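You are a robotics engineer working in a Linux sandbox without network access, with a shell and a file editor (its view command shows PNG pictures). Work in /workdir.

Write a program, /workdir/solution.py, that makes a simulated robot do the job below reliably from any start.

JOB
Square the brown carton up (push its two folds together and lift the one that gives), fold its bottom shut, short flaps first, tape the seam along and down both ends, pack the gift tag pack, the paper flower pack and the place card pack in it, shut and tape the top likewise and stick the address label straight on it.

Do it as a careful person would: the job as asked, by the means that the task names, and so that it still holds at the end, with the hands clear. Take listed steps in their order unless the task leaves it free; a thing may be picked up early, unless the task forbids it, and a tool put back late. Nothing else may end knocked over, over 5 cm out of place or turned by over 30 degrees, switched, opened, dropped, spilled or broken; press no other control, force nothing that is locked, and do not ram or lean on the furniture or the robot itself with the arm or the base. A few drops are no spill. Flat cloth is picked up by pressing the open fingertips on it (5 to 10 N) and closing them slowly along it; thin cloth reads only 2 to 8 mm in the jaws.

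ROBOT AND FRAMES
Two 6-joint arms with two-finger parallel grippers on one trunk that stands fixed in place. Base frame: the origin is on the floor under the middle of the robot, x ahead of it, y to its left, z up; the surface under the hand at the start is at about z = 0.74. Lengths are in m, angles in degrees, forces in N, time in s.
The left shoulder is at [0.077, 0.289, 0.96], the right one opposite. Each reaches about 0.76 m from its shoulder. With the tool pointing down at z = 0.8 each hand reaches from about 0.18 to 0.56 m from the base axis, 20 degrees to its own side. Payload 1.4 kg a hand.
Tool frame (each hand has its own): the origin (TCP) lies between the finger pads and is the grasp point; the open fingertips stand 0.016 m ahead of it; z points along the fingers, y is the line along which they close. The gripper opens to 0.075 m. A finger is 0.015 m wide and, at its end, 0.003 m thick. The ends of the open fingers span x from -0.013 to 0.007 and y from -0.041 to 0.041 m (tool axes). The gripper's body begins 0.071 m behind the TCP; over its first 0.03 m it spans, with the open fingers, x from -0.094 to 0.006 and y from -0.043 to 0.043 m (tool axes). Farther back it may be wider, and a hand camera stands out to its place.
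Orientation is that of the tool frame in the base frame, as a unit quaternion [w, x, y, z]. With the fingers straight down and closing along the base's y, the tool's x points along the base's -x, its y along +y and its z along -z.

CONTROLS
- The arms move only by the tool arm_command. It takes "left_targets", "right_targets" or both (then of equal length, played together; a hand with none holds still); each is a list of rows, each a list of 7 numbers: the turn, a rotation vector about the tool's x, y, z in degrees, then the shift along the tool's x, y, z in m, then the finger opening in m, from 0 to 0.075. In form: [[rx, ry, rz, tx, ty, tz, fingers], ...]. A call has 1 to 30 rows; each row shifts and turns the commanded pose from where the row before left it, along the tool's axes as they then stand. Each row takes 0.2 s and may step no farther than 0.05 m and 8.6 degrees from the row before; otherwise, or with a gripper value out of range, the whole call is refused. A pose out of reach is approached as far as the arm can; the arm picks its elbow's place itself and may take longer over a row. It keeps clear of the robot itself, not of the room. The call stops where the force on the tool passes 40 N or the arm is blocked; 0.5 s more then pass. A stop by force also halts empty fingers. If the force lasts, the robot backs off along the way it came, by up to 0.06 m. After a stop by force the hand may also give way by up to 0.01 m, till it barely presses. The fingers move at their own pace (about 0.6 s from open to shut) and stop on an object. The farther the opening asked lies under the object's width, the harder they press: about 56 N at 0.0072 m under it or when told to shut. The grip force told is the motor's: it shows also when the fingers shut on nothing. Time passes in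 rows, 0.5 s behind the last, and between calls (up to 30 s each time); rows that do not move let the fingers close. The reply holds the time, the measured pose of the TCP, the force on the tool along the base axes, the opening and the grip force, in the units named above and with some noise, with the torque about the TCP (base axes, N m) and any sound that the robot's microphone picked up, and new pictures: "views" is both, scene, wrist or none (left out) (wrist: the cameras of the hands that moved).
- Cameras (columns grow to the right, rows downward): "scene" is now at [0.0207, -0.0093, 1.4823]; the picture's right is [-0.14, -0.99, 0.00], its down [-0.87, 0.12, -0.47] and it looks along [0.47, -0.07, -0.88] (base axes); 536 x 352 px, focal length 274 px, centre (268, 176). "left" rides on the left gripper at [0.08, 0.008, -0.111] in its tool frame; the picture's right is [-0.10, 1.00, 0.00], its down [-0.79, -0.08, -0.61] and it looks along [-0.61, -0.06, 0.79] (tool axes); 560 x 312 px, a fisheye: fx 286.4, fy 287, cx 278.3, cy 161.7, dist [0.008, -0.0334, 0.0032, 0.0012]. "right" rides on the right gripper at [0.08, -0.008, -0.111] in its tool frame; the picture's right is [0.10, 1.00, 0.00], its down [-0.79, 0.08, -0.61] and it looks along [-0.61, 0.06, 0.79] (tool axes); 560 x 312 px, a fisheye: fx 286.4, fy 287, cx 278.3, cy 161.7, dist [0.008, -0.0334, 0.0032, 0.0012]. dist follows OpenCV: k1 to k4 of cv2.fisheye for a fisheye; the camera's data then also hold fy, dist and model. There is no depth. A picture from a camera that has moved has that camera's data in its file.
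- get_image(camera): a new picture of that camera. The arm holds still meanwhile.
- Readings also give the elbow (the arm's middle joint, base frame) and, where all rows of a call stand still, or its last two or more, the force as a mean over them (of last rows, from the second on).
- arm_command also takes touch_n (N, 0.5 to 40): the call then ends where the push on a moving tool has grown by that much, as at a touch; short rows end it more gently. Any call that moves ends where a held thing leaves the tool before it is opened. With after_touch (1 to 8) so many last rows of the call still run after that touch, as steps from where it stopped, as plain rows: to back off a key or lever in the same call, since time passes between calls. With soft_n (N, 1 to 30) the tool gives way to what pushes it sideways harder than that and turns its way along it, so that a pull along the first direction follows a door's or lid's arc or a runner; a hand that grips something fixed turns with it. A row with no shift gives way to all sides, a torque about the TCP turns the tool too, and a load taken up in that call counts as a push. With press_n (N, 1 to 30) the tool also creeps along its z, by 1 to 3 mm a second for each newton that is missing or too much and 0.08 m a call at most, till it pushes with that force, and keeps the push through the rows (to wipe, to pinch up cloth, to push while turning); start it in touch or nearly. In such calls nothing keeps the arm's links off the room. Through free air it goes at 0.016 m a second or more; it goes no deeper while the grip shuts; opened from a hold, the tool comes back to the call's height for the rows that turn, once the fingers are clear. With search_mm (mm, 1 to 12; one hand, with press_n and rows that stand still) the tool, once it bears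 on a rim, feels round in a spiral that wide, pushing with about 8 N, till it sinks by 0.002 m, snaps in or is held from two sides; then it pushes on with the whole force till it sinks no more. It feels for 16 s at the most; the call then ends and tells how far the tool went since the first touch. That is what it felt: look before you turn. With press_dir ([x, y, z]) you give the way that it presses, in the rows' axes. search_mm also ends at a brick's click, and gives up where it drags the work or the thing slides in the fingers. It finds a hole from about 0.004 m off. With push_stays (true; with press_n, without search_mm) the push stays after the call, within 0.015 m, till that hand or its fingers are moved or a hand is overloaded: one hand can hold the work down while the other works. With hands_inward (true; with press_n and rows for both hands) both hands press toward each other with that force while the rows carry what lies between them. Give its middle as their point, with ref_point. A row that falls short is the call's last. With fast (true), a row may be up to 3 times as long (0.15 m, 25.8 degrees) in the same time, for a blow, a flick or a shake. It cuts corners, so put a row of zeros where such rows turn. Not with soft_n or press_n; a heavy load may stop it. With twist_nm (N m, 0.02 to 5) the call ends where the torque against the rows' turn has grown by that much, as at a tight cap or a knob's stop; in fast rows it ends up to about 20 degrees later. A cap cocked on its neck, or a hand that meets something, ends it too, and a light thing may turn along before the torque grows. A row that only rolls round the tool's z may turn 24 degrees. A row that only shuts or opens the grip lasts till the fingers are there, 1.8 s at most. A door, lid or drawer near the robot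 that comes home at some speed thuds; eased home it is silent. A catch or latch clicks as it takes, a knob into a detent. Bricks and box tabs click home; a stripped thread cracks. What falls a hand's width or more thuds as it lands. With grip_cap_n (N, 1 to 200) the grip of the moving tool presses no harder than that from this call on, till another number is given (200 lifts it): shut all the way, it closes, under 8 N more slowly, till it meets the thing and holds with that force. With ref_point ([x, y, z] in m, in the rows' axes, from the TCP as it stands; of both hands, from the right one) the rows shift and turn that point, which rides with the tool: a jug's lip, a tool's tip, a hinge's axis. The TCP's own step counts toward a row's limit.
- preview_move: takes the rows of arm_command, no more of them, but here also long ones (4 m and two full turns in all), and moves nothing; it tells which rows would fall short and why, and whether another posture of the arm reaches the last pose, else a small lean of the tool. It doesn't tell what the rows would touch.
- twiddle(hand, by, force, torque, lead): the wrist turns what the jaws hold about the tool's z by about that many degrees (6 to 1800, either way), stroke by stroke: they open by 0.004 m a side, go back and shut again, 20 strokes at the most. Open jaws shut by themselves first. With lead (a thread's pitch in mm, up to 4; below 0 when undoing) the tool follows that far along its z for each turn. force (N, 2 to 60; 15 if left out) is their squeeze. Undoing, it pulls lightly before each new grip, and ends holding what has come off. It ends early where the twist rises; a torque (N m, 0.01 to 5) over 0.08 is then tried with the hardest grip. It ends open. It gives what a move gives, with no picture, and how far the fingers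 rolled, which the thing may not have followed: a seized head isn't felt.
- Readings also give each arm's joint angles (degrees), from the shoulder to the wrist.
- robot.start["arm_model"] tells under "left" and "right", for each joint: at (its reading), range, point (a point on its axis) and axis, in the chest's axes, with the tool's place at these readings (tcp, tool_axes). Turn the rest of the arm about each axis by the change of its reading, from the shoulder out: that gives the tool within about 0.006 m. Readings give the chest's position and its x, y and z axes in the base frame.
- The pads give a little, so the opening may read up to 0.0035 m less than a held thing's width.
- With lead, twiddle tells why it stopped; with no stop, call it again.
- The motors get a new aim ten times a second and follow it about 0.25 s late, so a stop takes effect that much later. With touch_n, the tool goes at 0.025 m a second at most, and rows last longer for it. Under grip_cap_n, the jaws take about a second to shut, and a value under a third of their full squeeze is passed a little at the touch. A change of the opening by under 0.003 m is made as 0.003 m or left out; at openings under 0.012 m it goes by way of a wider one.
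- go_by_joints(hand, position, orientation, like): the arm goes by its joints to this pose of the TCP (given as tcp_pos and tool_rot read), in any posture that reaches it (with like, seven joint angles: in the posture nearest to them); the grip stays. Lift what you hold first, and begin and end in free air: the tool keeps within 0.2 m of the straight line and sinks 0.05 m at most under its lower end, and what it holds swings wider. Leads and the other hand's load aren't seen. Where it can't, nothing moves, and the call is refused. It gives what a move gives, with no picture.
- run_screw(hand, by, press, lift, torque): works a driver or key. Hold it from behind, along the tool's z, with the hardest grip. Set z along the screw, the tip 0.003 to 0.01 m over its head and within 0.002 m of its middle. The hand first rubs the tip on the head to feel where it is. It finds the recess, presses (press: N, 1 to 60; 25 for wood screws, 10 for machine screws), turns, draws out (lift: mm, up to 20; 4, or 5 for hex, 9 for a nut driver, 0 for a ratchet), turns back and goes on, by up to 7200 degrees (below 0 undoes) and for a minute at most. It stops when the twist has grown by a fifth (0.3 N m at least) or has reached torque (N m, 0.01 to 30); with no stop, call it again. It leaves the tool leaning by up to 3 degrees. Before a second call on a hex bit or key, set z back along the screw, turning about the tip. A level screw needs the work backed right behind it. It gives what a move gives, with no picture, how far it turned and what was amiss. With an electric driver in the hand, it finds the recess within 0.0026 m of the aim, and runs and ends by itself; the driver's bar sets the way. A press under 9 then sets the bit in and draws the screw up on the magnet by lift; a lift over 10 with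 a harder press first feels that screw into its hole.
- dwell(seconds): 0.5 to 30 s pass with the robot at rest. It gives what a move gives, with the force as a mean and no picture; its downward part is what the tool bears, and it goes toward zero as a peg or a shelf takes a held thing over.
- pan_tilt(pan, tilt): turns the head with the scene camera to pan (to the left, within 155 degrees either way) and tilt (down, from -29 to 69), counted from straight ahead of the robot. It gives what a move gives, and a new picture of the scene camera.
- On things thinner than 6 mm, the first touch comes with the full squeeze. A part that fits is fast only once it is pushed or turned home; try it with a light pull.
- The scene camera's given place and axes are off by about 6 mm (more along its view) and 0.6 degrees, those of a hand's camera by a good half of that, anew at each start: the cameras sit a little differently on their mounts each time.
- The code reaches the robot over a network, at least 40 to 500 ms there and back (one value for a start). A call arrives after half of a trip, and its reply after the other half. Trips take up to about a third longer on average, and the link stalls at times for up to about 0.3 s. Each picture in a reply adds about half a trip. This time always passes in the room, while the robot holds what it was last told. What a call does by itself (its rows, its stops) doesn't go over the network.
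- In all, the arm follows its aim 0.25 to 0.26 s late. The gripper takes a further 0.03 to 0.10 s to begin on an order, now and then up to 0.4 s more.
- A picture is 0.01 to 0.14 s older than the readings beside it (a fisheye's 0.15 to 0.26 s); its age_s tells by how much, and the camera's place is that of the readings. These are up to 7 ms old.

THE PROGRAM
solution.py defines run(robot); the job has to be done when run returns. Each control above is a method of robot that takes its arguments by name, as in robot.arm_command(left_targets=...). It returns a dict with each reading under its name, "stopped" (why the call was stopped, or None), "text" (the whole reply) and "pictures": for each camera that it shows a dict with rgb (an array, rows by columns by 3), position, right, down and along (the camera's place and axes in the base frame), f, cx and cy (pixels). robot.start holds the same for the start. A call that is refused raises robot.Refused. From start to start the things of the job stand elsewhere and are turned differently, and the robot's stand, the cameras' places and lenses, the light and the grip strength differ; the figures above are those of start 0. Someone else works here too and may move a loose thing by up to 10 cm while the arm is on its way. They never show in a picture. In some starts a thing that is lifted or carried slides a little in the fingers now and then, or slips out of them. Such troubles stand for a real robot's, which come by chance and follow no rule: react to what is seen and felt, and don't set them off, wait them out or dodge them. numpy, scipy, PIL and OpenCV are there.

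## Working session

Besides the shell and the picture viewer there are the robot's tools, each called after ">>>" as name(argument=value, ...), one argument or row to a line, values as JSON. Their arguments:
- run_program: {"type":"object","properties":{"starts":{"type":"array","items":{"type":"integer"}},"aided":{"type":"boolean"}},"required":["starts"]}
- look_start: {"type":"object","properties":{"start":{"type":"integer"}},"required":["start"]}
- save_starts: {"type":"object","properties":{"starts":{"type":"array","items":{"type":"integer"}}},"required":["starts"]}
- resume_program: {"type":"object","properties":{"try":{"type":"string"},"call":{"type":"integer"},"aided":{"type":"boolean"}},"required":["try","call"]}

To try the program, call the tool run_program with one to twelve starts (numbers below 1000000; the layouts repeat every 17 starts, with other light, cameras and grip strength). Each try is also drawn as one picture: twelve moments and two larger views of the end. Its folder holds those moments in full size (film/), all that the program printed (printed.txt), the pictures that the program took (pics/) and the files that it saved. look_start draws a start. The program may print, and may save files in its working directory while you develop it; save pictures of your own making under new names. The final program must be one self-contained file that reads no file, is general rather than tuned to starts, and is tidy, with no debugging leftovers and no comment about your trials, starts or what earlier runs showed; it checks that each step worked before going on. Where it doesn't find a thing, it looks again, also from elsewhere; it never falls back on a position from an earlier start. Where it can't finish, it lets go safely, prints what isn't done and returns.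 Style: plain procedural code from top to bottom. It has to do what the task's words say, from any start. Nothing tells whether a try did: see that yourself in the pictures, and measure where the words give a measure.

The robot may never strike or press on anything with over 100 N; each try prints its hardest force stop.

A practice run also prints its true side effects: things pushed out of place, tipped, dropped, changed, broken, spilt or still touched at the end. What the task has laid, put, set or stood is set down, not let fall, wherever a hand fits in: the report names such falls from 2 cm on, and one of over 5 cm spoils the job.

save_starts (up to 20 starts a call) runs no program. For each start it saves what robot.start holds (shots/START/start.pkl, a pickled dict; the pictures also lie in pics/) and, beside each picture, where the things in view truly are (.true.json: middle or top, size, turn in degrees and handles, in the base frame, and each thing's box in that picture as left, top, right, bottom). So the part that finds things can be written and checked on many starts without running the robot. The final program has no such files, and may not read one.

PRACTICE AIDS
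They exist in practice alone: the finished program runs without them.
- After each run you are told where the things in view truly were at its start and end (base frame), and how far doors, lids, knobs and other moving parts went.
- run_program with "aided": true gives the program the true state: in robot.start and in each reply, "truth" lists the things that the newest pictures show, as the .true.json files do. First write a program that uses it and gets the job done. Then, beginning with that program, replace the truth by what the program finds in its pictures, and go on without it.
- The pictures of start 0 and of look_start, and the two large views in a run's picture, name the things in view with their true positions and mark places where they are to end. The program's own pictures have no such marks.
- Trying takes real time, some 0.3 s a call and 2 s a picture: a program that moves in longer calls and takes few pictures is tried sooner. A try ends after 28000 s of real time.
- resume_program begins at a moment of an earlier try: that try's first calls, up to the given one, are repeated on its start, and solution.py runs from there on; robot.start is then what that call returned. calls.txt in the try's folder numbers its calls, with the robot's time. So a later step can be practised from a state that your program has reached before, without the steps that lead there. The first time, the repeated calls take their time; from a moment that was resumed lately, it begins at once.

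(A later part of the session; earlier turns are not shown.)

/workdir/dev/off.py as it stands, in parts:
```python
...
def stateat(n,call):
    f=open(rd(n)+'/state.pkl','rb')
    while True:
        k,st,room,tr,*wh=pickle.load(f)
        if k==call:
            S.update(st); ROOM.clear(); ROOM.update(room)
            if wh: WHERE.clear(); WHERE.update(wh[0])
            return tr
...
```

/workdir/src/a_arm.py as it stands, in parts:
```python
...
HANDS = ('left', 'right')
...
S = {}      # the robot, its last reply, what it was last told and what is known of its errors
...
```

```bash
cd /workdir; cat src/j_pack.py; cat dev/mk.sh; cat dev/lg.py dev/v.py; ls dev; ls runs 2>/dev/null | tail -5; ls
```

```text
# ---------------------------------------------------------------- packing

FLOOR = 0.008
# Per pack: its place across the carton, its turn, how far the hand leans away from the wall, and the height that it lies on.
# All of them stay near the middle, where the short flaps pass over them.
BERTHS = {'gift tag pack': (0.036, 90, 16, FLOOR), 'paper flower pack': (-0.025, 90, -6, FLOOR), 'place card pack': (-0.022, 0, 0, FLOOR + 0.034)}


def pack_goal(name, v, up=0.0):
    """The right hand's goal at a pack; v is where the pack lies, turned as the hand is."""
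    return flat(v, TABLE + PACKS[name][1][2] - 0.003 + up), rot(Z, v[2]) @ DOWN, []


def best_grip(name, v):
    """How well the right hand takes a pack at a place, and with which turn against it."""
    return max((ease('right', pack_goal(name, v + (0, 0, half), 0.012), 0.07, [name]), half) for half in (0, 180))


def slide(name):
    """Slides a pack under the left fingertips to where the right hand can take it."""
    def goal(v, up, force=NOTHING):
        return tip(flat(v, TABLE + PACKS[name][1][2] + up), R, force)

    def worth(to):
        corners = np.vstack([placed(SHAPES[name], start + (to - start) * t)[0][1] for t in np.linspace(0.2, 1, 9)])
        room = min(outside(corners, box).min() for other in ROOM if other != name for box in ROOM[other])
        return min(12, best_grip(name, to)[0]) + 400 * min(0, room - 0.012) - 15 * np.linalg.norm(to - start)
    start = WHERE[name]
    to = max((vec(x, y, start[2]) for x in np.arange(max(0.26, S['table edge'] + 0.035), 0.47, 0.02) for y in np.arange(-0.08, 0.15, 0.02)), key=worth)
    R = max((rot(X, -aside) @ rot(Y, -lean) @ rot(Z, heading) @ DOWN for aside in (0, 18, 35) for lean in (0, 12, 24) for heading in range(-180, 180, 30)),
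            key=lambda R: min(15, *(ease('left', tip(flat(v, 0.78), R), 0.02, [name]) for v in (start, to))) - 10 * R[0, 2] + 15 * R[1, 2])
    travel(right=AWAY['right'])
    if reach_over('left', name, goal(start, 0.075)):
        drag = 3 * unit(flat(to - WHERE[name]) + 1e-6 * X) - 11 * Z
        go(left=[goal(WHERE[name], 0.012)], grip=0.02, step=0.02)
        go(left=[goal(WHERE[name], 0), goal(WHERE[name], 0, -5 * Z), goal(WHERE[name], 0, -11 * Z)], step=0.007)
        go(left=[goal(WHERE[name] + (to - WHERE[name]) * 0.05, 0, drag), goal(to, 0, drag)], step=0.016)
        go(left=[goal(to, 0.003, flat(drag) / 2), goal(to, 0.05)], step=0.02)
        note(name, to)
    travel(left=AWAY['left'])


def holds_pack():
    return 0.04 < gap('right') < 0.064


def take_pack(name, half):
    """Tells whether the right hand has taken the pack up."""
    def goal(up):
        return pack_goal(name, WHERE[name] + (0, 0, half), up)
    travel(left=AWAY['left'])
    if not reach_over('right', name, goal(0.08)):
        return False
    go(right=[goal(0.035), goal(0.008), goal(0)], grip=0.072, step=0.02)
    fingers('right', 0.0, hold=4, squeeze=8)
    if not holds_pack():
        fingers('right', 0.075)
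    go(right=[goal(0.05)], step=0.02)
    if holds_pack():
        S['held']['right'] = name
        del ROOM[name]
    return holds_pack()


def set_back(name):
    """Sets the pack in the right hand down where it was taken from."""
    v = WHERE[name] + (0, 0, best_grip(name, WHERE[name])[1])
    travel(right=pack_goal(name, v, 0.05))
    go(right=[pack_goal(name, v, 0.01), pack_goal(name, v)], step=0.014)
    let_go('right', 0.072)
    note(name, WHERE[name])
    go(right=[pack_goal(name, v, 0.08)])


def in_berth(name, up, part=1.0, lean=1.0):
    """The right hand's goal at a pack's place in the carton, or with a part of its way from the middle and of its lean."""
    (rim, W), (x, heading, angle, level) = carton(), BERTHS[name]
    z = TABLE + level + (PACKS[name][1][2] - 0.003) * cos(angle * lean) + 0.028 * sin(abs(angle * lean)) + up
    return flat(rim + W @ X * x * (part if heading else 1), z), W @ rot(Y, -angle * lean) @ rot(Z, -heading) @ DOWN, []


def over_carton(name):
    (rim, W), (x, heading, _, _) = carton(), BERTHS[name]
    return flat(rim + W @ X * (0 if heading else x), TABLE + 0.173 + PACKS[name][1][2]), W @ rot(Y, -15) @ rot(Z, -heading) @ DOWN, []


def put_in(name):
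    """Sets the pack in the right hand down in the carton."""
    level = BERTHS[name][3]
    travel(right=over_carton(name))
    go(right=[in_berth(name, 0.075 - level, 0.3, 0.7), in_berth(name, 0.012)], step=0.025)
    go(right=[in_berth(name, 0)], step=0.008)
    print('set %.0f' % (1000 * (pose('right')[0] - in_berth(name, 0)[0])[2]), end=' ')  #dev
    if not holds_pack():
        raise Trouble('the %s has left the fingers' % name)
    del WHERE[name]
    let_go('right', 0.066)
    p, R, _ = in_berth(name, 0)
    go(right=[(p - 0.031 * R[:, 2], R, []), in_berth(name, 0.08 - level, 0.3, 0.7), over_carton(name)], step=0.025)


def in_carton(v):
    return outside(flat(v, 0.79), ROOM['carton'][0]) < 0


def find_slipped(name):
    """Looks for a pack that has left the fingers: in the carton, where it may stay, and then on the table."""
    v, sure = sight(model_of(name, BERTHS[name][3]), look_from('right', over_carton(name)), WHERE['carton'][:3], 0.08, every_turn(name))
    if not (sure and in_carton(v)):
        find_again(name)
        v = WHERE[name]
    if in_carton(v):
        del WHERE[name]
        ROOM.pop(name, None)


def pack(name):
    if name in WHERE and name not in ROOM:
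        find_slipped(name)
    for _ in range(8):
        if name not in WHERE:
            return
        well, half = best_grip(name, WHERE[name])
        if well < 2:
            slide(name)
        elif take_pack(name, half):
            put_in(name)
            packed(name)  #dev
    raise Trouble('the %s cannot be taken' % name)


# ---------------------------------------------------------------- the label

def pinching(heading, slope):
    """The left hand's axes when it holds the label by one end, and that points toward a heading."""
    return rot(Z, heading) @ rot(Y, slope) @ rot(Z, S['skew']) @ frame(X, Y)


def at_feeder(back, up=0.0):
    v = WHERE['feeder']
    return tip(flat(v, 0.815 + up) - rot(Z, v[2]) @ X * (0.068 + back), pinching(v[2], 30))


def white_share(pics, middle, axes, half):
    """How much of a level patch the pictures show white."""
    points = middle + (np.stack(np.meshgrid(*[np.linspace(-1, 1, 9)] * 2, [0]), -1).reshape(-1, 3) * (*half, 0)) @ axes.T
    return max(np.mean(sample(colour_map(pic, 'white'), project(pic, points)) > 0) for pic in pics)


def take_label():
    for _ in range(4):
        for S['skew'] in (0, -10, -20, -30):
            if leeway(ik('left', *at_feeder(0)[:2])) > 12:
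                break
        views = viewpoints('left', flat(WHERE['feeder'], 0.81), 0.2, 0.28, 40)
        view = views[np.linalg.norm(views - ik('left', *at_feeder(0.05, 0.03)[:2]), axis=1).argmin()]
        if reach_over('left', 'feeder', (*fk('left', view), [])):
            travel(grip=0.03, left=at_feeder(0.052, 0.03))
            go(left=[at_feeder(0)], step=0.015)
            fingers('left', 0.0)
            S['held']['left'] = 'label'
            go(left=[at_feeder(0.02, 0.01), at_feeder(0.05, 0.04)], step=0.01)
            go(left=[at_feeder(0.06, 0.09)], step=0.02)
            return
    raise Trouble('the label cannot be taken')


def label_back():
    travel(left=at_feeder(0.03, 0.05))
    go(left=[at_feeder(0, 0.02), at_feeder(0, 0.003)], step=0.01)
    let_go('left', 0.02)
    go(left=[at_feeder(0.052, 0.03)], step=0.015)


def label_shows():
    pics = watch()
    rim, W = carton()
    print('label %.2f' % white_share(pics, rim + W @ vec(-0.031, 0, 0.003), W, (0.022, 0.04)), end=' ')  #dev
    return white_share(pics, rim + W @ vec(-0.031, 0, 0.003), W, (0.022, 0.04)) > 0.4


def stick_label():
    """Lays the label on the near half of the top, its free end first, and presses it on."""
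    def holder(y, up):
        rim, W = carton()
        return tip(rim + W @ vec(-0.031, y, 0.004 + up), pinching(WHERE['carton'][2] - 90, 20))

    def presser(y, up, down=0.0):
        rim, W = carton()
        return tip(rim + W @ vec(-0.031, y, 0.004 + up), W @ rot(X, 8) @ rot(Z, -90) @ DOWN, -Z * down)

    def dabs(*places):
        go(right=[goal for y in places for goal in (presser(y, 0.008), presser(y, 0, 1), presser(y, 0, 6), presser(y, 0.008))], step=0.012)
    if not S['held']['left'] and not label_shows():
        take_label()
    approach(lambda h: presser(-0.1, 0.05), grip=0.036, hands=['right'])
    laying = S['held']['left']
    if laying:
        travel(left=holder(0.03, 0.075))
        feeder = rot(Z, WHERE['feeder'][2])
        if white_share([look('scene')], flat(WHERE['feeder'], 0.815) - feeder @ X * 0.022, feeder, (0.025, 0.02)) > 0.4:
            let_go('left', 0.03)
            raise Trouble('the label has stayed on the feeder')
        go(left=[holder(0.03, 0.032), holder(0.0335, 0.016), holder(0.035, 0.006)], step=0.008)
    go(right=[presser(-0.04, 0.025)], step=0.02)
    S['held']['left'] = None
    dabs(-0.04, -0.02)
    go(right=[presser(0, 0.008), presser(0, 0, 1), presser(0, 0, 6)], step=0.012)
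    if laying:
        fingers('left', 0.012)
        go(left=[holder(0.065, 0.006), holder(0.1, 0.03), holder(0.17, 0.06)], step=0.01)
    go(right=[presser(0, 0.008)], step=0.012)
    dabs(0.02, 0.04)
    go(right=[presser(0.02, 0.06)], step=0.02)
    if not label_shows():
        raise Trouble('the label does not show on the carton')
#!/bin/bash
# mk.sh [X.py] [RUNDIR CALL]: dev build; mk.sh final: clean build
cd /workdir
if [ "$1" = final ]; then cat src/?_*.py | grep -v "#dev$" > solution.py; python3 -m py_compile solution.py && date; exit; fi
cat src/?_*.py dev/y_dev.py dev/diag.py dev/common.py > solution.py; [ -n "$1" ] && [ "$1" != - ] && cat dev/$1 >> solution.py
python3 - "$2" "$3" >> solution.py <<'PY'
import sys,glob,pickle,base64
if sys.argv[1]:
    call=int(sys.argv[2])
    f=open(glob.glob('/workdir/runs/%s*'%sys.argv[1])[0]+'/state.pkl','rb'); st=None
    while True:
        try: n,*s=pickle.load(f)
        except EOFError: break
        if n==call: st=s
    assert st is not None
    print('\nRESUME_CALL=%d\nRESUME=%r'%(call,base64.b64encode(pickle.dumps(st))))
else: print('\nRESUME_CALL=0\nRESUME=None')
PY
cat dev/z_dev.py >> solution.py; python3 -m py_compile solution.py && date
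# lg.py RUN from to : per call, aim-vs-reached tip, forces, joints
exec(open('/workdir/dev/off.py').read())
import sys
L=readlog(sys.argv[1]); a,b=int(sys.argv[2]),int(sys.argv[3])
for e in L:
    if a<=e['n']<=b and e['name'] in('arm_command','dwell'):
        S['errors']=e['errors']; out=[]
        for h in HANDS:
            if e['name']=='dwell' or h+'_targets' in e['kw']:
                q=joints(h,e['reply']); p,R=fk(h,q); P,Q,_=e['aim'][h]; t=p+R@TIP
                out.append('%s tip %s d%s r%.0f F%s g%.4f q%s'%(h[0],t.round(3),((t-P-Q@TIP)*1000).round().astype(int),np.linalg.norm(rotvec(R@Q.T)),np.round(e['reply'][h+'_ft_force']).astype(int),e['reply'][h+'_finger_gap'],q.round().astype(int)[1:4]))
        print(e['n'],[t for t in e['tags'] if t.split(':')[0] not in ('call','play','go','both')][0],' | '.join(out),heard(e['reply']) or '')
#!/usr/bin/env python3
"""v.py run cols scale sel... ; run = number or 'last'; sel = index into the sorted pictures (after the start's), a:b range, f<k> film; optional @x0,y0,x1,y1"""
import sys, os, glob
from PIL import Image, ImageDraw
run, cols, sc = sys.argv[1], int(sys.argv[2]), float(sys.argv[3])
d = sorted(glob.glob('/workdir/runs/*'))[-1] if run=='last' else glob.glob("/workdir/runs/%s*"%(run if "_" in run else "%03d_"%int(run)))[0]
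allp=[f for f in sorted(glob.glob(d+'/pics/*.png')) if not os.path.basename(f).startswith('000_')]
film=sorted(glob.glob(d+'/film/*.png'))
ims=[]
if os.path.exists('/workdir/pics/a.png'): os.remove('/workdir/pics/a.png')
for s in sys.argv[4:]:
    crop=None
    if '@' in s:
        s,c=s.split('@'); crop=[int(v) for v in c.split(',')]
    src=allp
    if s[0]=='f': src=film; s=s[1:]
    elif s[0] in 'slr':
        src=[f for f in allp if {'s':'scene','l':'left','r':'right'}[s[0]] in os.path.basename(f)]; s=s[1:]
    elif s[0]=='u':
        src=sorted(f for f in glob.glob(d+'/*.png')+glob.glob(d+'/*.jpg') if not f.endswith('film.png')); s=s[1:]
    fs = src[slice(*[int(v) if v else None for v in s.split(':')])] if ':' in s else [src[int(s)]]
    for f in fs:
        im=Image.open(f).convert('RGB')
        if crop: im=im.crop(crop)
        im=im.resize((int(im.width*sc),int(im.height*sc)),Image.LANCZOS)
        n=os.path.basename(f)[:-4]
        dr=ImageDraw.Draw(im); dr.rectangle([0,0,6*len(n)+4,12],fill=(0,0,0)); dr.text((2,0),n,fill=(255,255,0))
        ims.append(im)
w=max(i.width for i in ims); h=max(i.height for i in ims)
rows=(len(ims)+cols-1)//cols
M=Image.new('RGB',(w*min(cols,len(ims)),h*rows))
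for k,im in enumerate(ims): M.paste(im,((k%cols)*w,(k//cols)*h))
M.save('/workdir/pics/a.png'); print(d,len(allp),M.size)
b.sh
c1.py
c2.py
c3.py
cam.py
common.py
diag.py
dq.py
dry.py
dv.py
e1.py
e2.py
e3.py
e4.py
e5.py
e6.py
e7.py
ed.py
f1.py
f2.py
f3.py
f4.py
geo.py
job.py
kin.py
l1.py
lay.pkl
lay.py
lg.py
lib0.py
mk.sh
mont.py
mot.py
off.py
p1.py
p2.py
p3.py
p4.py
p5.py
proxy.py
q1.py
q2.py
q3.py
q4.py
r1.py
r2.py
r3.py
r4.py
r5.py
r6.py
s1.py
s2.py
s3.py
s4.py
s5.py
sph.py
sv.py
t1.py
t2.py
t3.py
t4.py
t5.py
v.py
x1.py
x2.py
x3.py
y_dev.py
z_dev.py
081_start6
082_start15
082_start20
082_start23
082_start8
__pycache__
bak
dev
pics
runs
shots
solution.py
src
start0
```

```bash
cd /workdir; cat dev/off.py; cat dev/diag.py 2>/dev/null; cat dev/ed.py
```

```text
import json, glob, pickle, os, time
for _f in sorted(glob.glob('/workdir/src/?_*.py')): exec(compile(open(_f).read(),_f,'exec'))
from PIL import Image
np.set_printoptions(precision=4, suppress=True, linewidth=200)
def reset():
    S.clear(); ROOM.clear(); WHERE.clear()
    S.update(errors=dict.fromkeys(HANDS,AS_READ), held=dict.fromkeys(HANDS), guesses=[], colours={}, mount={c: np.zeros(6) for c in ('scene',)+HANDS}, grip=dict.fromkeys(HANDS,0.075), sounds=[])
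reset()
def rd(n): return glob.glob('/workdir/runs/%s*'%n)[0]
def readlog(n):
    f=open(rd(n)+'/log.pkl','rb'); L=[]
    while True:
        try: L.append(pickle.load(f))
        except EOFError: break
    for a,b in zip(L,L[1:]): b['reply']={**{k:v for k,v in a['reply'].items() if k!='truth'},**b['reply']}
    files={}
    for g in sorted(glob.glob(rd(n)+'/pics/*.png')):
        b=os.path.basename(g)
        if not b.startswith('000_'): files.setdefault(b[:-4].split('_')[1],[]).append(g)
    for c in files:
        E=[e for e in L if c in e['pics']]
        for e,g in zip(E[::-1],files[c][::-1]): e['pics'][c]['file']=g
    return L
def picof(e,c=None):
    c=c or list(e['pics'])[0]
    p=dict(e['pics'][c]); p['rgb']=np.asarray(Image.open(p['file']).convert('RGB'))
    return develop(c,dict(e['reply'],pictures={c:p}))
def truth(e): return {t['name']:t for t in e['reply'].get('truth',[])}
def stateat(n,call):
    f=open(rd(n)+'/state.pkl','rb')
    while True:
        k,st,room,tr,*wh=pickle.load(f)
        if k==call:
            S.update(st); ROOM.clear(); ROOM.update(room)
            if wh: WHERE.clear(); WHERE.update(wh[0])
            return tr
def save(im,n='a'): Image.fromarray(np.ascontiguousarray(im)).save('/workdir/pics/%s.png'%n)
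def overlay(pic,parts,sc=1,edges=None,col=(0,255,0)):
    im=cv2.resize(pic['rgb'],None,fx=sc,fy=sc,interpolation=cv2.INTER_CUBIC).copy()
    t=np.linspace(0,1,9)[:,None]
    for _,c in parts:
        for a,b in rim_edges(pic,c):
            px=(np.clip(project(pic,c[a]*t+c[b]*(1-t)),-2000,2000)+0.5)*sc-0.5
            cv2.polylines(im,[np.round(px*8).astype(np.int32)],False,col,1,cv2.LINE_AA,3)
    if edges is not None:
        for p in edges[2]: cv2.circle(im,tuple(np.round((p+0.5)*sc-0.5).astype(int).tolist()),1,(255,0,255),-1)
    return im
def tile(ims,cols):
    h=max(i.shape[0] for i in ims); w=max(i.shape[1] for i in ims)
    M=np.zeros((h*((len(ims)+cols-1)//cols),w*cols,3),np.uint8)
    for k,i in enumerate(ims): M[k//cols*h:k//cols*h+i.shape[0],k%cols*w:k%cols*w+i.shape[1]]=i if i.ndim==3 else i[...,None]
    return M
if os.path.exists('/workdir/pics/a.png'): os.remove('/workdir/pics/a.png')
if os.path.exists('/workdir/dev/lay.pkl'): LAY=pickle.load(open('/workdir/dev/lay.pkl','rb'))
def heard(reply):
    return [w.strip() for line in reply['text'].split('\n') if line.startswith('heard:') for w in line[6:].split(',')]


VERBOSE = LOUD = False


def cmp_carton(tag):
    T = TRUTH; c = T['brown carton']; v = WHERE['carton']
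    a = [t['now'] if 'back' not in n else 180 - t['now'] for n, t in T.items() if n.endswith('wall')]
    fl = ' '.join(sorted(['%s%s%.0f' % (n.split()[2][0], n.split()[3][0].upper(), t['now']) for n, t in T.items() if 'flap' in n], key=lambda s: s[1] + s[0]))
    if S['stance'] == 'lying':
        m = flat(c['centre']) + rot(Z, c['yaw']) @ X * 0.076 * cos(a[0]) * (len(v) > 8)
    else:
        m = flat(c['centre']) + rot(Z, c['yaw']) @ vec(0.076 * cos(a[0]), 0.077 if c['centre'][2] > 0.83 else -0.077, 0)
    print(tag, ((v[:2] - m[:2]) * 1000).round().astype(int), '%.0f sh%.0f' % (wrap(v[2] - c['yaw'] - 90, 180), a[0] - 90), (v[:3] * (100, 100, 1)).round().astype(int), *([v[4:].round().astype(int), fl] if VERBOSE else []))


def cmp_thing(name):
    v = WHERE[name]
    if name == 'gun':
        t = TRUTH['blue tape gun']; m = flat(t['centre']) + rot(Z, t['yaw']) @ vec(0.141, -0.05, 0); d = wrap(v[2] - t['yaw'])
    elif name == 'flat carton':
        t = TRUTH['brown carton']; m = flat(t['centre']) - rot(Z, t['yaw'] + 90) @ Y * 0.075; d = wrap(v[2] - t['yaw'] - 90)
    elif name == 'feeder':
        t = TRUTH['address label']; m = flat(t['centre']) + rot(Z, t['yaw'] + 90) @ X * 0.033; d = wrap(v[2] - t['yaw'] - 90)
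    else:
        t = TRUTH[name]; m = vec(*t['centre']); d = wrap(v[2] - t['yaw'], 180)
    print('#%d %s err %s %.1f' % (S['robot'].n, name[:6], ((v[:2] - m[:2]) * 1000).round().astype(int), d), np.round(S['seen'][1:], 2), v.round(3))


_watch, _reach_over, _has_moved, _ffc = watch, reach_over, has_moved, find_flat_carton


def watch(*a, **k):
    import sys
    try:
        return _watch(*a, **k)
    finally:
        if 'brown carton' in TRUTH and (LOUD or S['seen'][1] > 4 or S['seen'][2] < 0.42): cmp_carton('#%d %s %s' % (S['robot'].n, sys._getframe(1).f_code.co_name, S['seen'][1:]))


def reach_over(h, name, hover):
    r = _reach_over(h, name, hover)
    if TRUTH and (LOUD or not r): cmp_thing(name)
    return r


def find_flat_carton():
    _ffc()
    if TRUTH and LOUD: cmp_thing('flat carton')


def has_moved(*a):
    r = _has_moved(*a)
    if r or S['seen'][1] < 0.3: print('has_moved', r, S['seen'])
    return r
def sub(f,a,b):
    f='/workdir/'+f
    s=open(f).read(); assert s.count(a)==1,(f,s.count(a),a); open(f,'w').write(s.replace(a,b))
def redef(f,name,new):
    """replace top-level def name by new text"""
    import re
    f='/workdir/'+f; s=open(f).read()
    m=re.search(r'^def %s\(.*?(?=^\S|\Z)'%name,s,re.S|re.M); assert m,name
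    m=re.compile(r'^def %s\(.*?\n(?=\n\n\S|\Z)'%name,re.S|re.M).search(s); assert m,name
    open(f,'w').write(s[:m.start()]+new.strip('\n')+'\n'+s[m.end():])
```

```bash
cd /workdir; cat runs/082_start23/printed.txt | cut -c1-400 | head -60; echo ------; cat runs/079_start6/printed.txt | cut -c1-300 | head -40; cat dev/y_dev.py dev/z_dev.py dev/common.py
```

```text
#41 find #41 find #44 gun err [14 17] 8.2 [0.64 0.23] [ 0.662 -0.592 12.213]
#56 layi #68 easi #82 squa  [ 7 -4] 1 sh2 [ 45 -25   5]
#95 stan  [ 9 -6] 0 sh2 [ 44 -20  -1]
depth 0.053 height 0.007 #129 fold_long_flaps (12, 0.46) [ 5 -4] 2 sh-3 [ 45 -18  27]
Trouble in folding the bottom shut: a long flap does not fold
   at #129 t262 [('fold_shut', 1293), ('fold_long_flaps', 1279)]
has_moved True ('carton', 0.33, 0.39)
#149 approach (8, 0.48) [7 3] -1 sh-1 [ 45 -16  10]
has_moved True ('carton', 0.5, 0.6)
has_moved True ('carton', 0.27, 0.41)
#171 approach (12, 0.43) [ 6 -2] 1 sh-3 [ 52 -18  39]
  #172 ['approach:1017', 'push_round:1557'] left hand out of reach, approached as far as the arm can: row 9 (row 9: the arm would meet the other arm; short by 0.008 m and 1.0 degrees)
Trouble in folding the bottom shut: a move is out of reach
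   at #172 t354 [('fold_shut', 1289), ('straighten', 1587), ('push_round', 1557), ('approach', 1017)]
#182 insist (4, 0.41) [6 0] 1 sh-2 [ 51 -18  39]
has_moved True ('carton', 0.15, 0.22)
  #186 ['watch:978', 'watch:1980'] left hand out of reach, approached as far as the arm can: row 1 (row 1: the arm would meet the other arm; short by 0.046 m and 3.0 degrees) | the righ
#186 approach (0.15, 0.22) [6 5] -2 sh-3 [ 53 -16  49]
Trouble in folding the bottom shut: a move is out of reach
   at #186 t391 [('fold_shut', 1289), ('straighten', 1587), ('push_round', 1557), ('approach', 1020)]
#209 push_round (20, 0.5) [6 1] 0 sh-3 [ 54 -19  36]
  #210 ['approach:1017', 'push_round:1557'] right hand out of reach, approached as far as the arm can: row 9 (row 9: the arm would meet the other arm; short by 0.011 m and 1.0 degrees)
Trouble in folding the bottom shut: a move is out of reach
   at #210 t443 [('fold_shut', 1289), ('straighten', 1587), ('push_round', 1557), ('approach', 1017)]
#215 taki Not done: folding the bottom shut; taping one half of the bottom; turning the carton round for the bottom; taping the other half of the bottom; tipping the carton over; standing it on its bottom; spreading the top flaps; packing the gift tag pack; packing the paper flower pack; packing the place card pack; looking the packed carton over; folding the top shut; taping one half of the top; 
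------
#41 t67 finding the th  
#41 t67 finding the pa  
#53 t92 laying the tap  
#65 t118 easing the cre   [-3 -2] 2 sh-82 [ 44 -28   6]
#79 t158 squaring the c ['thud']  [-1 -3] -1 sh2 [ 44 -23   1]
#92 t184 standing it bo   [ 3 -3] -0 sh1 [ 43 -19   0]
depth 0.052 height 0.001 #120 t248 folding the bo   [ 1 -4] 0 sh-3 [ 45 -19   4]
tape [69 70 87] tape [29 29 31] tape [69 70 87] tape [29 29 31] #150 t309 taping one hal   [ 0 -2] 1 sh-3 [ 45 -19   8]
#177 t346 turning the ca   [0 0] 0 sh-3 [ 44 -19   3]
tape [68 72 79] tape [27 28 30] tape [68 72 79] tape [27 28 30] #207 t406 taping the oth   [0 0] 0 sh-3 [ 45 -19   7]
#231 tip_over (16, 0.46) [2 2] -0 sh-3 [ 35 -20  -3]
#231 t443 tipping the ca   [2 2] -0 sh-3 [ 35 -20  -3]
  #235 ['stand_up:1183', 'insist:1891'] right hand out of reach, approached as far as the arm can: row 1 (row 1: the arm would meet the robot's body; short by 0.012 m and 0.0 degrees)
Trouble in standing it on its bottom: a move is out of reach
   at #235 t458 [('stand_up', 1183)]
  #247 ['stand_up:1183', 'insist:1891'] right hand out of reach, approached as far as the arm can: row 1 (row 1: the arm would meet the robot's body; short by 0.01 m and 0.0 degrees)
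Trouble in standing it on its bottom: a move is out of reach
   at #247 t483 [('stand_up', 1183)]
  #259 ['stand_up:1183', 'insist:1891'] right hand out of reach, approached as far as the arm can: row 1 (row 1: the arm would meet the robot's body; short by 0.012 m and 0.0 degrees)
Trouble in standing it on its bottom: a move is out of reach
   at #259 t507 [('stand_up', 1183)]
  #271 ['stand_up:1183', 'insist:1891'] right hand out of reach, approached as far as the arm can: row 1 (row 1: the arm would meet the robot's body; short by 0.013 m and 0.0 degrees)
Trouble in standing it on its bottom: a move is out of reach
   at #271 t531 [('stand_up', 1183)]
#276 t544 taking the han  
Not done: standing it on its bottom; spreading the top flaps; packing the gift tag pack; packing the paper flower pack; packing the place card pack; looking the packed carton over; folding the top shut; taping one half of the top; turning the carton round for the top; taping the other half of the to



def heard(reply):
    return [w.strip() for line in reply['text'].split('\n') if line.startswith('heard:') for w in line[6:].split(',')]


import pickle as _pk, base64 as _b64
np.set_printoptions(precision=4, suppress=True, linewidth=200)
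TRUTH = {}


class Proxy:
    """Dev only: counts and logs calls, keeps the program's state before each of them."""

    def __init__(self, robot):
        self.r = robot
        self.start = robot.start
        self.n = RESUME_CALL
        TRUTH.update({t['name']: t for t in robot.start.get('truth', [])})

    def keep(self):
        st = {k: v for k, v in S.items() if k not in ('robot', 'reply')}
        with open('state.pkl', 'ab') as f:
            _pk.dump((self.n, st, ROOM, TRUTH, WHERE), f)

    def __getattr__(self, name):
        f = getattr(self.r, name)
        if name == 'Refused':
            return f

        def call(**kw):
            self.keep()
            r = f(**kw)
            self.n += 1
            TRUTH.update({t['name']: t for t in r.get('truth', [])})
            import sys
            fr = sys._getframe(1); tags = []
            while fr:
                tags.append('%s:%d' % (fr.f_code.co_name, fr.f_lineno)); fr = fr.f_back
            with open('log.pkl', 'ab') as g:
                _pk.dump(dict(n=self.n, name=name, kw=kw, tags=tags, aim=dict(S.get('aim', {})), errors=dict(S.get('errors', {})), reply={k: v for k, v in r.items() if k != 'pictures'},
                              pics={c: {a: b for a, b in p.items() if a != 'rgb'} for c, p in r.get('pictures', {}).items()}), g)
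            odd = [l for l in r['text'].split('\n') if not l.startswith(('t:', 'left_', 'right_', 'chest', 'head', 'left joints', 'right joints', 'pictures', 'stops so far', 'heard'))]
            if odd and name == 'arm_command' and not r['stopped']:
                print('  #%d' % self.n, [t for t in tags[:6] if t.split(':')[0] not in ('call', 'play', 'go', 'travel')][:2], ' | '.join(odd)[:150])
            return r
        return call


_begin, _run = begin, run


def begin(robot):
    _begin(robot)
    if RESUME:
        st, room, tr, wh = _pk.loads(_b64.b64decode(RESUME))
        S.update(st); ROOM.update(room); WHERE.update(wh); TRUTH.update({**tr, **TRUTH})


def run(robot):
    p = Proxy(robot)
    try:
        _run(p)
    except Exception as e:
        import traceback
        print('EXC', repr(e)[:130], [(f.name, f.lineno) for f in traceback.extract_tb(e.__traceback__)][1:6])
    p.keep()



def resync():
    S['told'] = {h: joints(h) for h in HANDS}
    S['aim'] = {h: (*pose(h), []) for h in HANDS}


def packs_now():
    rim, W = carton()
    print('#%d' % S['robot'].n, [(n[:2], ((vec(*t['centre']) - flat(rim, TABLE)) @ W * 1000).round().astype(int).tolist(), t['yaw'], t['tilt']) for n, t in TRUTH.items() if 'pack' in n], S['sounds'])
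    S['sounds'].clear()


def trace(at):
    if LOUD: print(*(at * 1000).round().astype(int), ''.join(w[0] for w in S['sounds']), end='|')


def done(words):
    odd = sorted({w for w in S['sounds'] if w not in ('rip', 'snap', 'nothing')})
    S['sounds'].clear()
    print('#%d %s' % (S['robot'].n, words[:4]), *odd, end=' ')
    if 'carton' in WHERE and 'brown carton' in TRUTH and words[:4] in ('squa', 'stan', 'tipp'): cmp_carton('')
    elif words[:4] in ('pack', 'fold'): print()
    if 'label' in words and TRUTH: label_now('')


def troubled():
    import sys, traceback
    print('   at #%d t%.0f' % (S['robot'].n, S['reply']['t']), [(f.name, f.lineno) for f in traceback.extract_tb(sys.exc_info()[2]) if f.name not in ('insist', 'go', 'play', 'call', 'both')][:4])


def packed(name):
    v, sure = sight(model_of(name, BERTHS[name][3]), look('right'), WHERE['carton'][:3], 0.08, every_turn(name))
    rim, W = carton()
    print('seen', ((flat(v) - flat(rim)) @ W * 1000).round()[:2], round(v[2]), S['seen'][1:], end=' ')
    if name in TRUTH:
        t = TRUTH[name]; print(((vec(*t['centre']) - flat(rim, TABLE)) @ W * 1000).round().astype(int).tolist(), t['yaw'], t['tilt'], end=' ')


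def label_now(tag):
    t = TRUTH['address label']; rim, W = carton()
    print('#%d' % S['robot'].n, tag, ((vec(*t['centre']) - rim) @ W * 1000).round(), t['yaw'], t['tilt'], t['foot_top_z'], 'carton', TRUTH['brown carton']['yaw'], S['sounds'])
    S['sounds'].clear()
```

```bash
cd /workdir; cat /tmp/c1.py; ls runs/082_start23 runs/082_start23/pics | head -60; ls runs | tail -40
```

```text
exec(open('/workdir/dev/off.py').read())
import sys
class Rb: pass
for r in sys.argv[1:]:
    L=readlog(r); sc=[e for e in L if 'scene' in e['pics'] and any(t.startswith('get_ready') for t in e['tags']) and not any(t.startswith('survey_all') for t in e['tags'])]
    out=[]
    for k in [e['n'] for e in sc]:
        stateat(r,k-1); a=[e['n'] for e in L if 'scene' in e['pics'] and e['n']<k][-1]
        S['robot']=Rb(); 
        stateat(r,0); q0=dict(S['told']); stateat(r,k+1); old={h:S['errors'][h].copy() for h in HANDS}; stateat(r,k-1)
        st={}
        for h in HANDS:
            p,R=fk(h,q0[h],AS_READ); x,y,z,w=Rotation.from_matrix(R).as_quat(); st[h+'_tcp_pos']=p; st[h+'_tool_rot']=[w,x,y,z]
        S['robot'].start=st
        pics=[picof(e) for e in L if a<e['n']<=k and e['pics']]
        t0=time.time()
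        try: solve_errors(pics); ok=True
        except Trouble: ok=False
        d=[]
        for h in HANDS:
            q=ik(h,vec(0.43,-0.17+SIDE[h]*0.1,0.8),rot(X,-SIDE[h]*30)@DOWN); d.append(((fk(h,q)[0]-vec(0,0,0)-fk(h,q,AS_READ)[0])*1000).round().astype(int).tolist())
            d.append(((fk(h,q,old[h])[0]-fk(h,q,AS_READ)[0])*1000).round().astype(int).tolist())
        print(r,ok,len(pics),S['seen'][1:],'t%.0f'%(time.time()-t0),d)
runs/082_start23:
calls.txt
film
film.png
log.pkl
pics
printed.txt
solution.py
state.pkl

runs/082_start23/pics:
000_left.json
000_left.png
000_right.json
000_right.png
000_scene.json
000_scene.png
002_scene.json
002_scene.png
006_left.json
006_left.png
009_left.json
009_left.png
013_left.json
013_left.png
017_left.json
017_left.png
020_left.json
020_left.png
024_left.json
024_left.png
029_right.json
029_right.png
033_right.json
033_right.png
037_right.json
037_right.png
041_right.json
041_right.png
045_right.json
045_right.png
048_right.json
048_right.png
051_scene.json
051_scene.png
055_right.json
055_right.png
058_right.json
058_right.png
070_scene.json
070_scene.png
072_scene.json
072_scene.png
074_scene.json
074_scene.png
087_scene.json
087_scene.png
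100_scene.json
100_scene.png
101_left.json
066_start3
066_start9
067_start3
068_start3
069_start3
070_start0
070_start10
070_start3
070_start9
071_start3
072_start3
073_start3
074_start3
075_start3
076_start0
076_start10
076_start15
076_start9
077_start0
077_start35
077_start36
077_start38
077_start39
077_start40
077_start41
077_start42
078_start1
078_start2
078_start23
078_start40
079_start0
079_start15
079_start3
079_start6
080_start6
081_start6
082_start15
082_start20
082_start23
082_start8
```

```bash
cd /workdir; python3 dev/lg.py 082_start23 108 130; python3 - <<'E'
exec(open('/workdir/dev/off.py').read())
for r in ('082_start23','079_start6','078_start23','082_start15','079_start15','082_start8','082_start20'):
    try:
        stateat(r,42)
    except Exception as e: print(r,e); continue
    print(r,S.get('seen'))
    for h in HANDS: print('  ',h,S['errors'][h].round(1),S['mount'][h].round(1))
    print('  ',S['mount']['scene'].round(1))
E
python3 dev/v.py 082_start23 3 1 s7:9 l7:10 r9:12
```

```text
108 fold_short_flaps:1252 l tip [ 0.436 -0.117  0.853] d[-1  4 -1] r1 F[ 2 -4  4] g0.0000 q[47 62 40] | r tip [ 0.436 -0.275  0.854] d[-1 -2  0] r1 F[-1  2  4] g0.0000 q[ 16 113  40] 
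109 fold_short_flaps:1255 l tip [ 0.437 -0.093  1.006] d[-1 -1 -3] r0 F[-4  3 -3] g0.0000 q[27 69 40] | r tip [ 0.436 -0.301  1.007] d[ 0  1 -1] r1 F[-2  1 -1] g0.0000 q[19 79 85] 
110 travel:394 l tip [ 0.364 -0.072  1.015] d[-74  19   6] r37 F[ 4 -3  2] g0.0750 q[26 61 59] | r tip [ 0.364 -0.322  1.015] d[-72 -19   7] r37 F[ 2 -1  2] g0.0750 q[ 1 93 77] 
114 travel:394 l tip [ 0.558 -0.167  1.016] d[194 -96  -1] r34 F[-2  3  3] g0.0000 q[59 20 40] | r tip [ 0.318 -0.234  1.008] d[-46  89  -9] r69 F[ 1 -1  1] g0.0000 q[  7 100  80] 
116 fold_long_flaps:1271 l tip [ 0.484 -0.149  0.928] d[-29  17 -42] r11 F[ 3 -5  1] g0.0000 q[44 59 29] | r tip [ 0.367 -0.236  0.968] d[ 5 -2 -3] r2 F[-4  0  9] g0.0000 q[16 97 71] 
117 fold_long_flaps:1272 l tip [ 0.454 -0.142  0.882] d[ -8  23 -28] r7 F[4 2 1] g0.0000 q[38 83  8] | r tip [ 0.398 -0.235  0.914] d[-14   0   4] r4 F[-7 -3 13] g0.0000 q[29 92 66] 
118 fold_long_flaps:1273 l tip [ 0.454 -0.142  0.882] d[ -8  23 -28] r7 F[3 3 0] g0.0000 q[38 83  8] | r tip [ 0.398 -0.234  0.914] d[-14   0   4] r4 F[-5 -4 13] g0.0000 q[29 92 66] 
119 fold_long_flaps:1276 l tip [ 0.484 -0.166  0.993] d[-1 -1  0] r0 F[-3  4 -2] g0.0000 q[37 63 21] | r tip [ 0.39  -0.233  0.992] d[ 0  2 -1] r0 F[ 1  0 -1] g0.0000 q[22 85 78] 
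120 travel:394 l tip [ 0.365 -0.074  1.016] d[-120   91   24] r32 F[ 2 -3  1] g0.0750 q[27 59 60] | r tip [ 0.365 -0.325  1.016] d[-25 -90  24] r70 F[ 2 -1  1] g0.0750 q[ 1 92 77] 
124 travel:394 l tip [0.149 0.54  0.985] d[-215  614  -32] r132 F[0 1 1] g0.0750 q[ 4 94 78] | r tip [ 0.151 -0.538  0.984] d[-213 -212  -32] r132 F[ 0  1 -1] g0.0750 q[ 5 94 80] 
126 travel:394 l tip [ 0.376 -0.053  1.015] d[ 226 -593   31] r132 F[-3  3 -2] g0.0750 q[25 63 59] | r tip [ 0.376 -0.308  1.015] d[226 232  31] r132 F[-1  0 -1] g0.0750 q[ 3 91 76] 
130 clear_hands:1886 r tip [ 0.376 -0.308  1.016] d[-1  0 -1] r0 F[ 0  1 -1] g0.0750 q[ 3 91 76] 
082_start23 ('thing', 0.56, np.float64(0.55))
   left [ 0.2  1.5 -0.4  2.8  1.6 -1.5  9.9  0.6 -1.6  0.4 -0.2] [-0.2 -0.  -0.   0.4  2.3  1. ]
   right [-0.1  0.3  0.1  1.2  0.1  1.8  5.4 -1.  -3.6  0.  -1. ] [ 0.1  0.  -0.   0.8 -0.5 -2.5]
   [-0.1  0.2 -0.   0.3  0.1 -0.1]
079_start6 ('thing', 0.54, np.float64(0.55))
   left [ 0.3  1.4 -0.5  3.6  0.9 -0.9 11.   4.5 -1.5  0.3 -0.1] [-0.1 -0.1 -0.  -1.3  1.7  0.9]
   right [-0.   0.6  0.2  1.   0.1  2.4  6.4 -2.3 -3.1 -0.  -0.4] [ 0.1  0.1 -0.   2.  -2.   3.4]
   [-0.3  0.   0.   0.1  0.6  0.2]
078_start23 ('thing', 0.56, np.float64(0.45))
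   left [0. 0. 0. 0. 0. 0. 0. 0. 0. 0. 0.] [0. 0. 0. 0. 0. 0.]
   right [0. 0. 0. 0. 0. 0. 0. 0. 0. 0. 0.] [0. 0. 0. 0. 0. 0.]
   [0. 0. 0. 0. 0. 0.]
082_start15 ('thing', 0.71, np.float64(1.0))
   left [-0.2  0.6 -0.4 -2.9 -1.7  1.8 -9.6  5.2 -3.   0.2 -0.8] [-0.1  0.   0.  -0.5  1.2  2.6]
   right [ 0.   0.7  0.1 -1.9  0.3 -4.  -6.6  3.   1.   0.1 -1.3] [-0.1  0.1  0.   0.7  0.6 -2.8]
   [-0.3 -0.1  0.  -0.1  0.6  0.6]
079_start15 ('thing', 0.7, np.float64(1.0))
   left [-0.2  0.6 -0.3 -2.9 -1.7  1.7 -9.3  5.2 -3.2  0.2 -0.8] [-0.1  0.1  0.  -0.5  1.2  2.8]
   right [ 0.1  0.6 -0.1 -1.9  0.2 -3.8 -7.2  2.   1.   0.1 -1.1] [-0.   0.   0.   0.1  0.3 -2.2]
   [-0.3 -0.   0.  -0.1  0.6  0.6]
082_start8 ('thing', 0.61, np.float64(0.55))
   left [0. 0. 0. 0. 0. 0. 0. 0. 0. 0. 0.] [0. 0. 0. 0. 0. 0.]
   right [0. 0. 0. 0. 0. 0. 0. 0. 0. 0. 0.] [0. 0. 0. 0. 0. 0.]
   [0. 0. 0. 0. 0. 0.]
082_start20 ('thing', 0.57, np.float64(0.5))
   left [-0.2  0.8 -0.3 -1.8 -1.5  4.4 -6.1  7.2 -0.2  0.1 -0.5] [ 0.  -0.1 -0.  -0.9 -0.3  0.1]
   right [-0.1  0.5  0.3  0.8 -0.1 -1.5  5.3  4.1 -3.1 -0.1 -1.2] [-0.2  0.1  0.   1.1  0.1  1.3]
   [-0.2  0.2  0.   0.3  0.4  0.2]
/workdir/runs/082_start23 83 (1680, 1056)
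```

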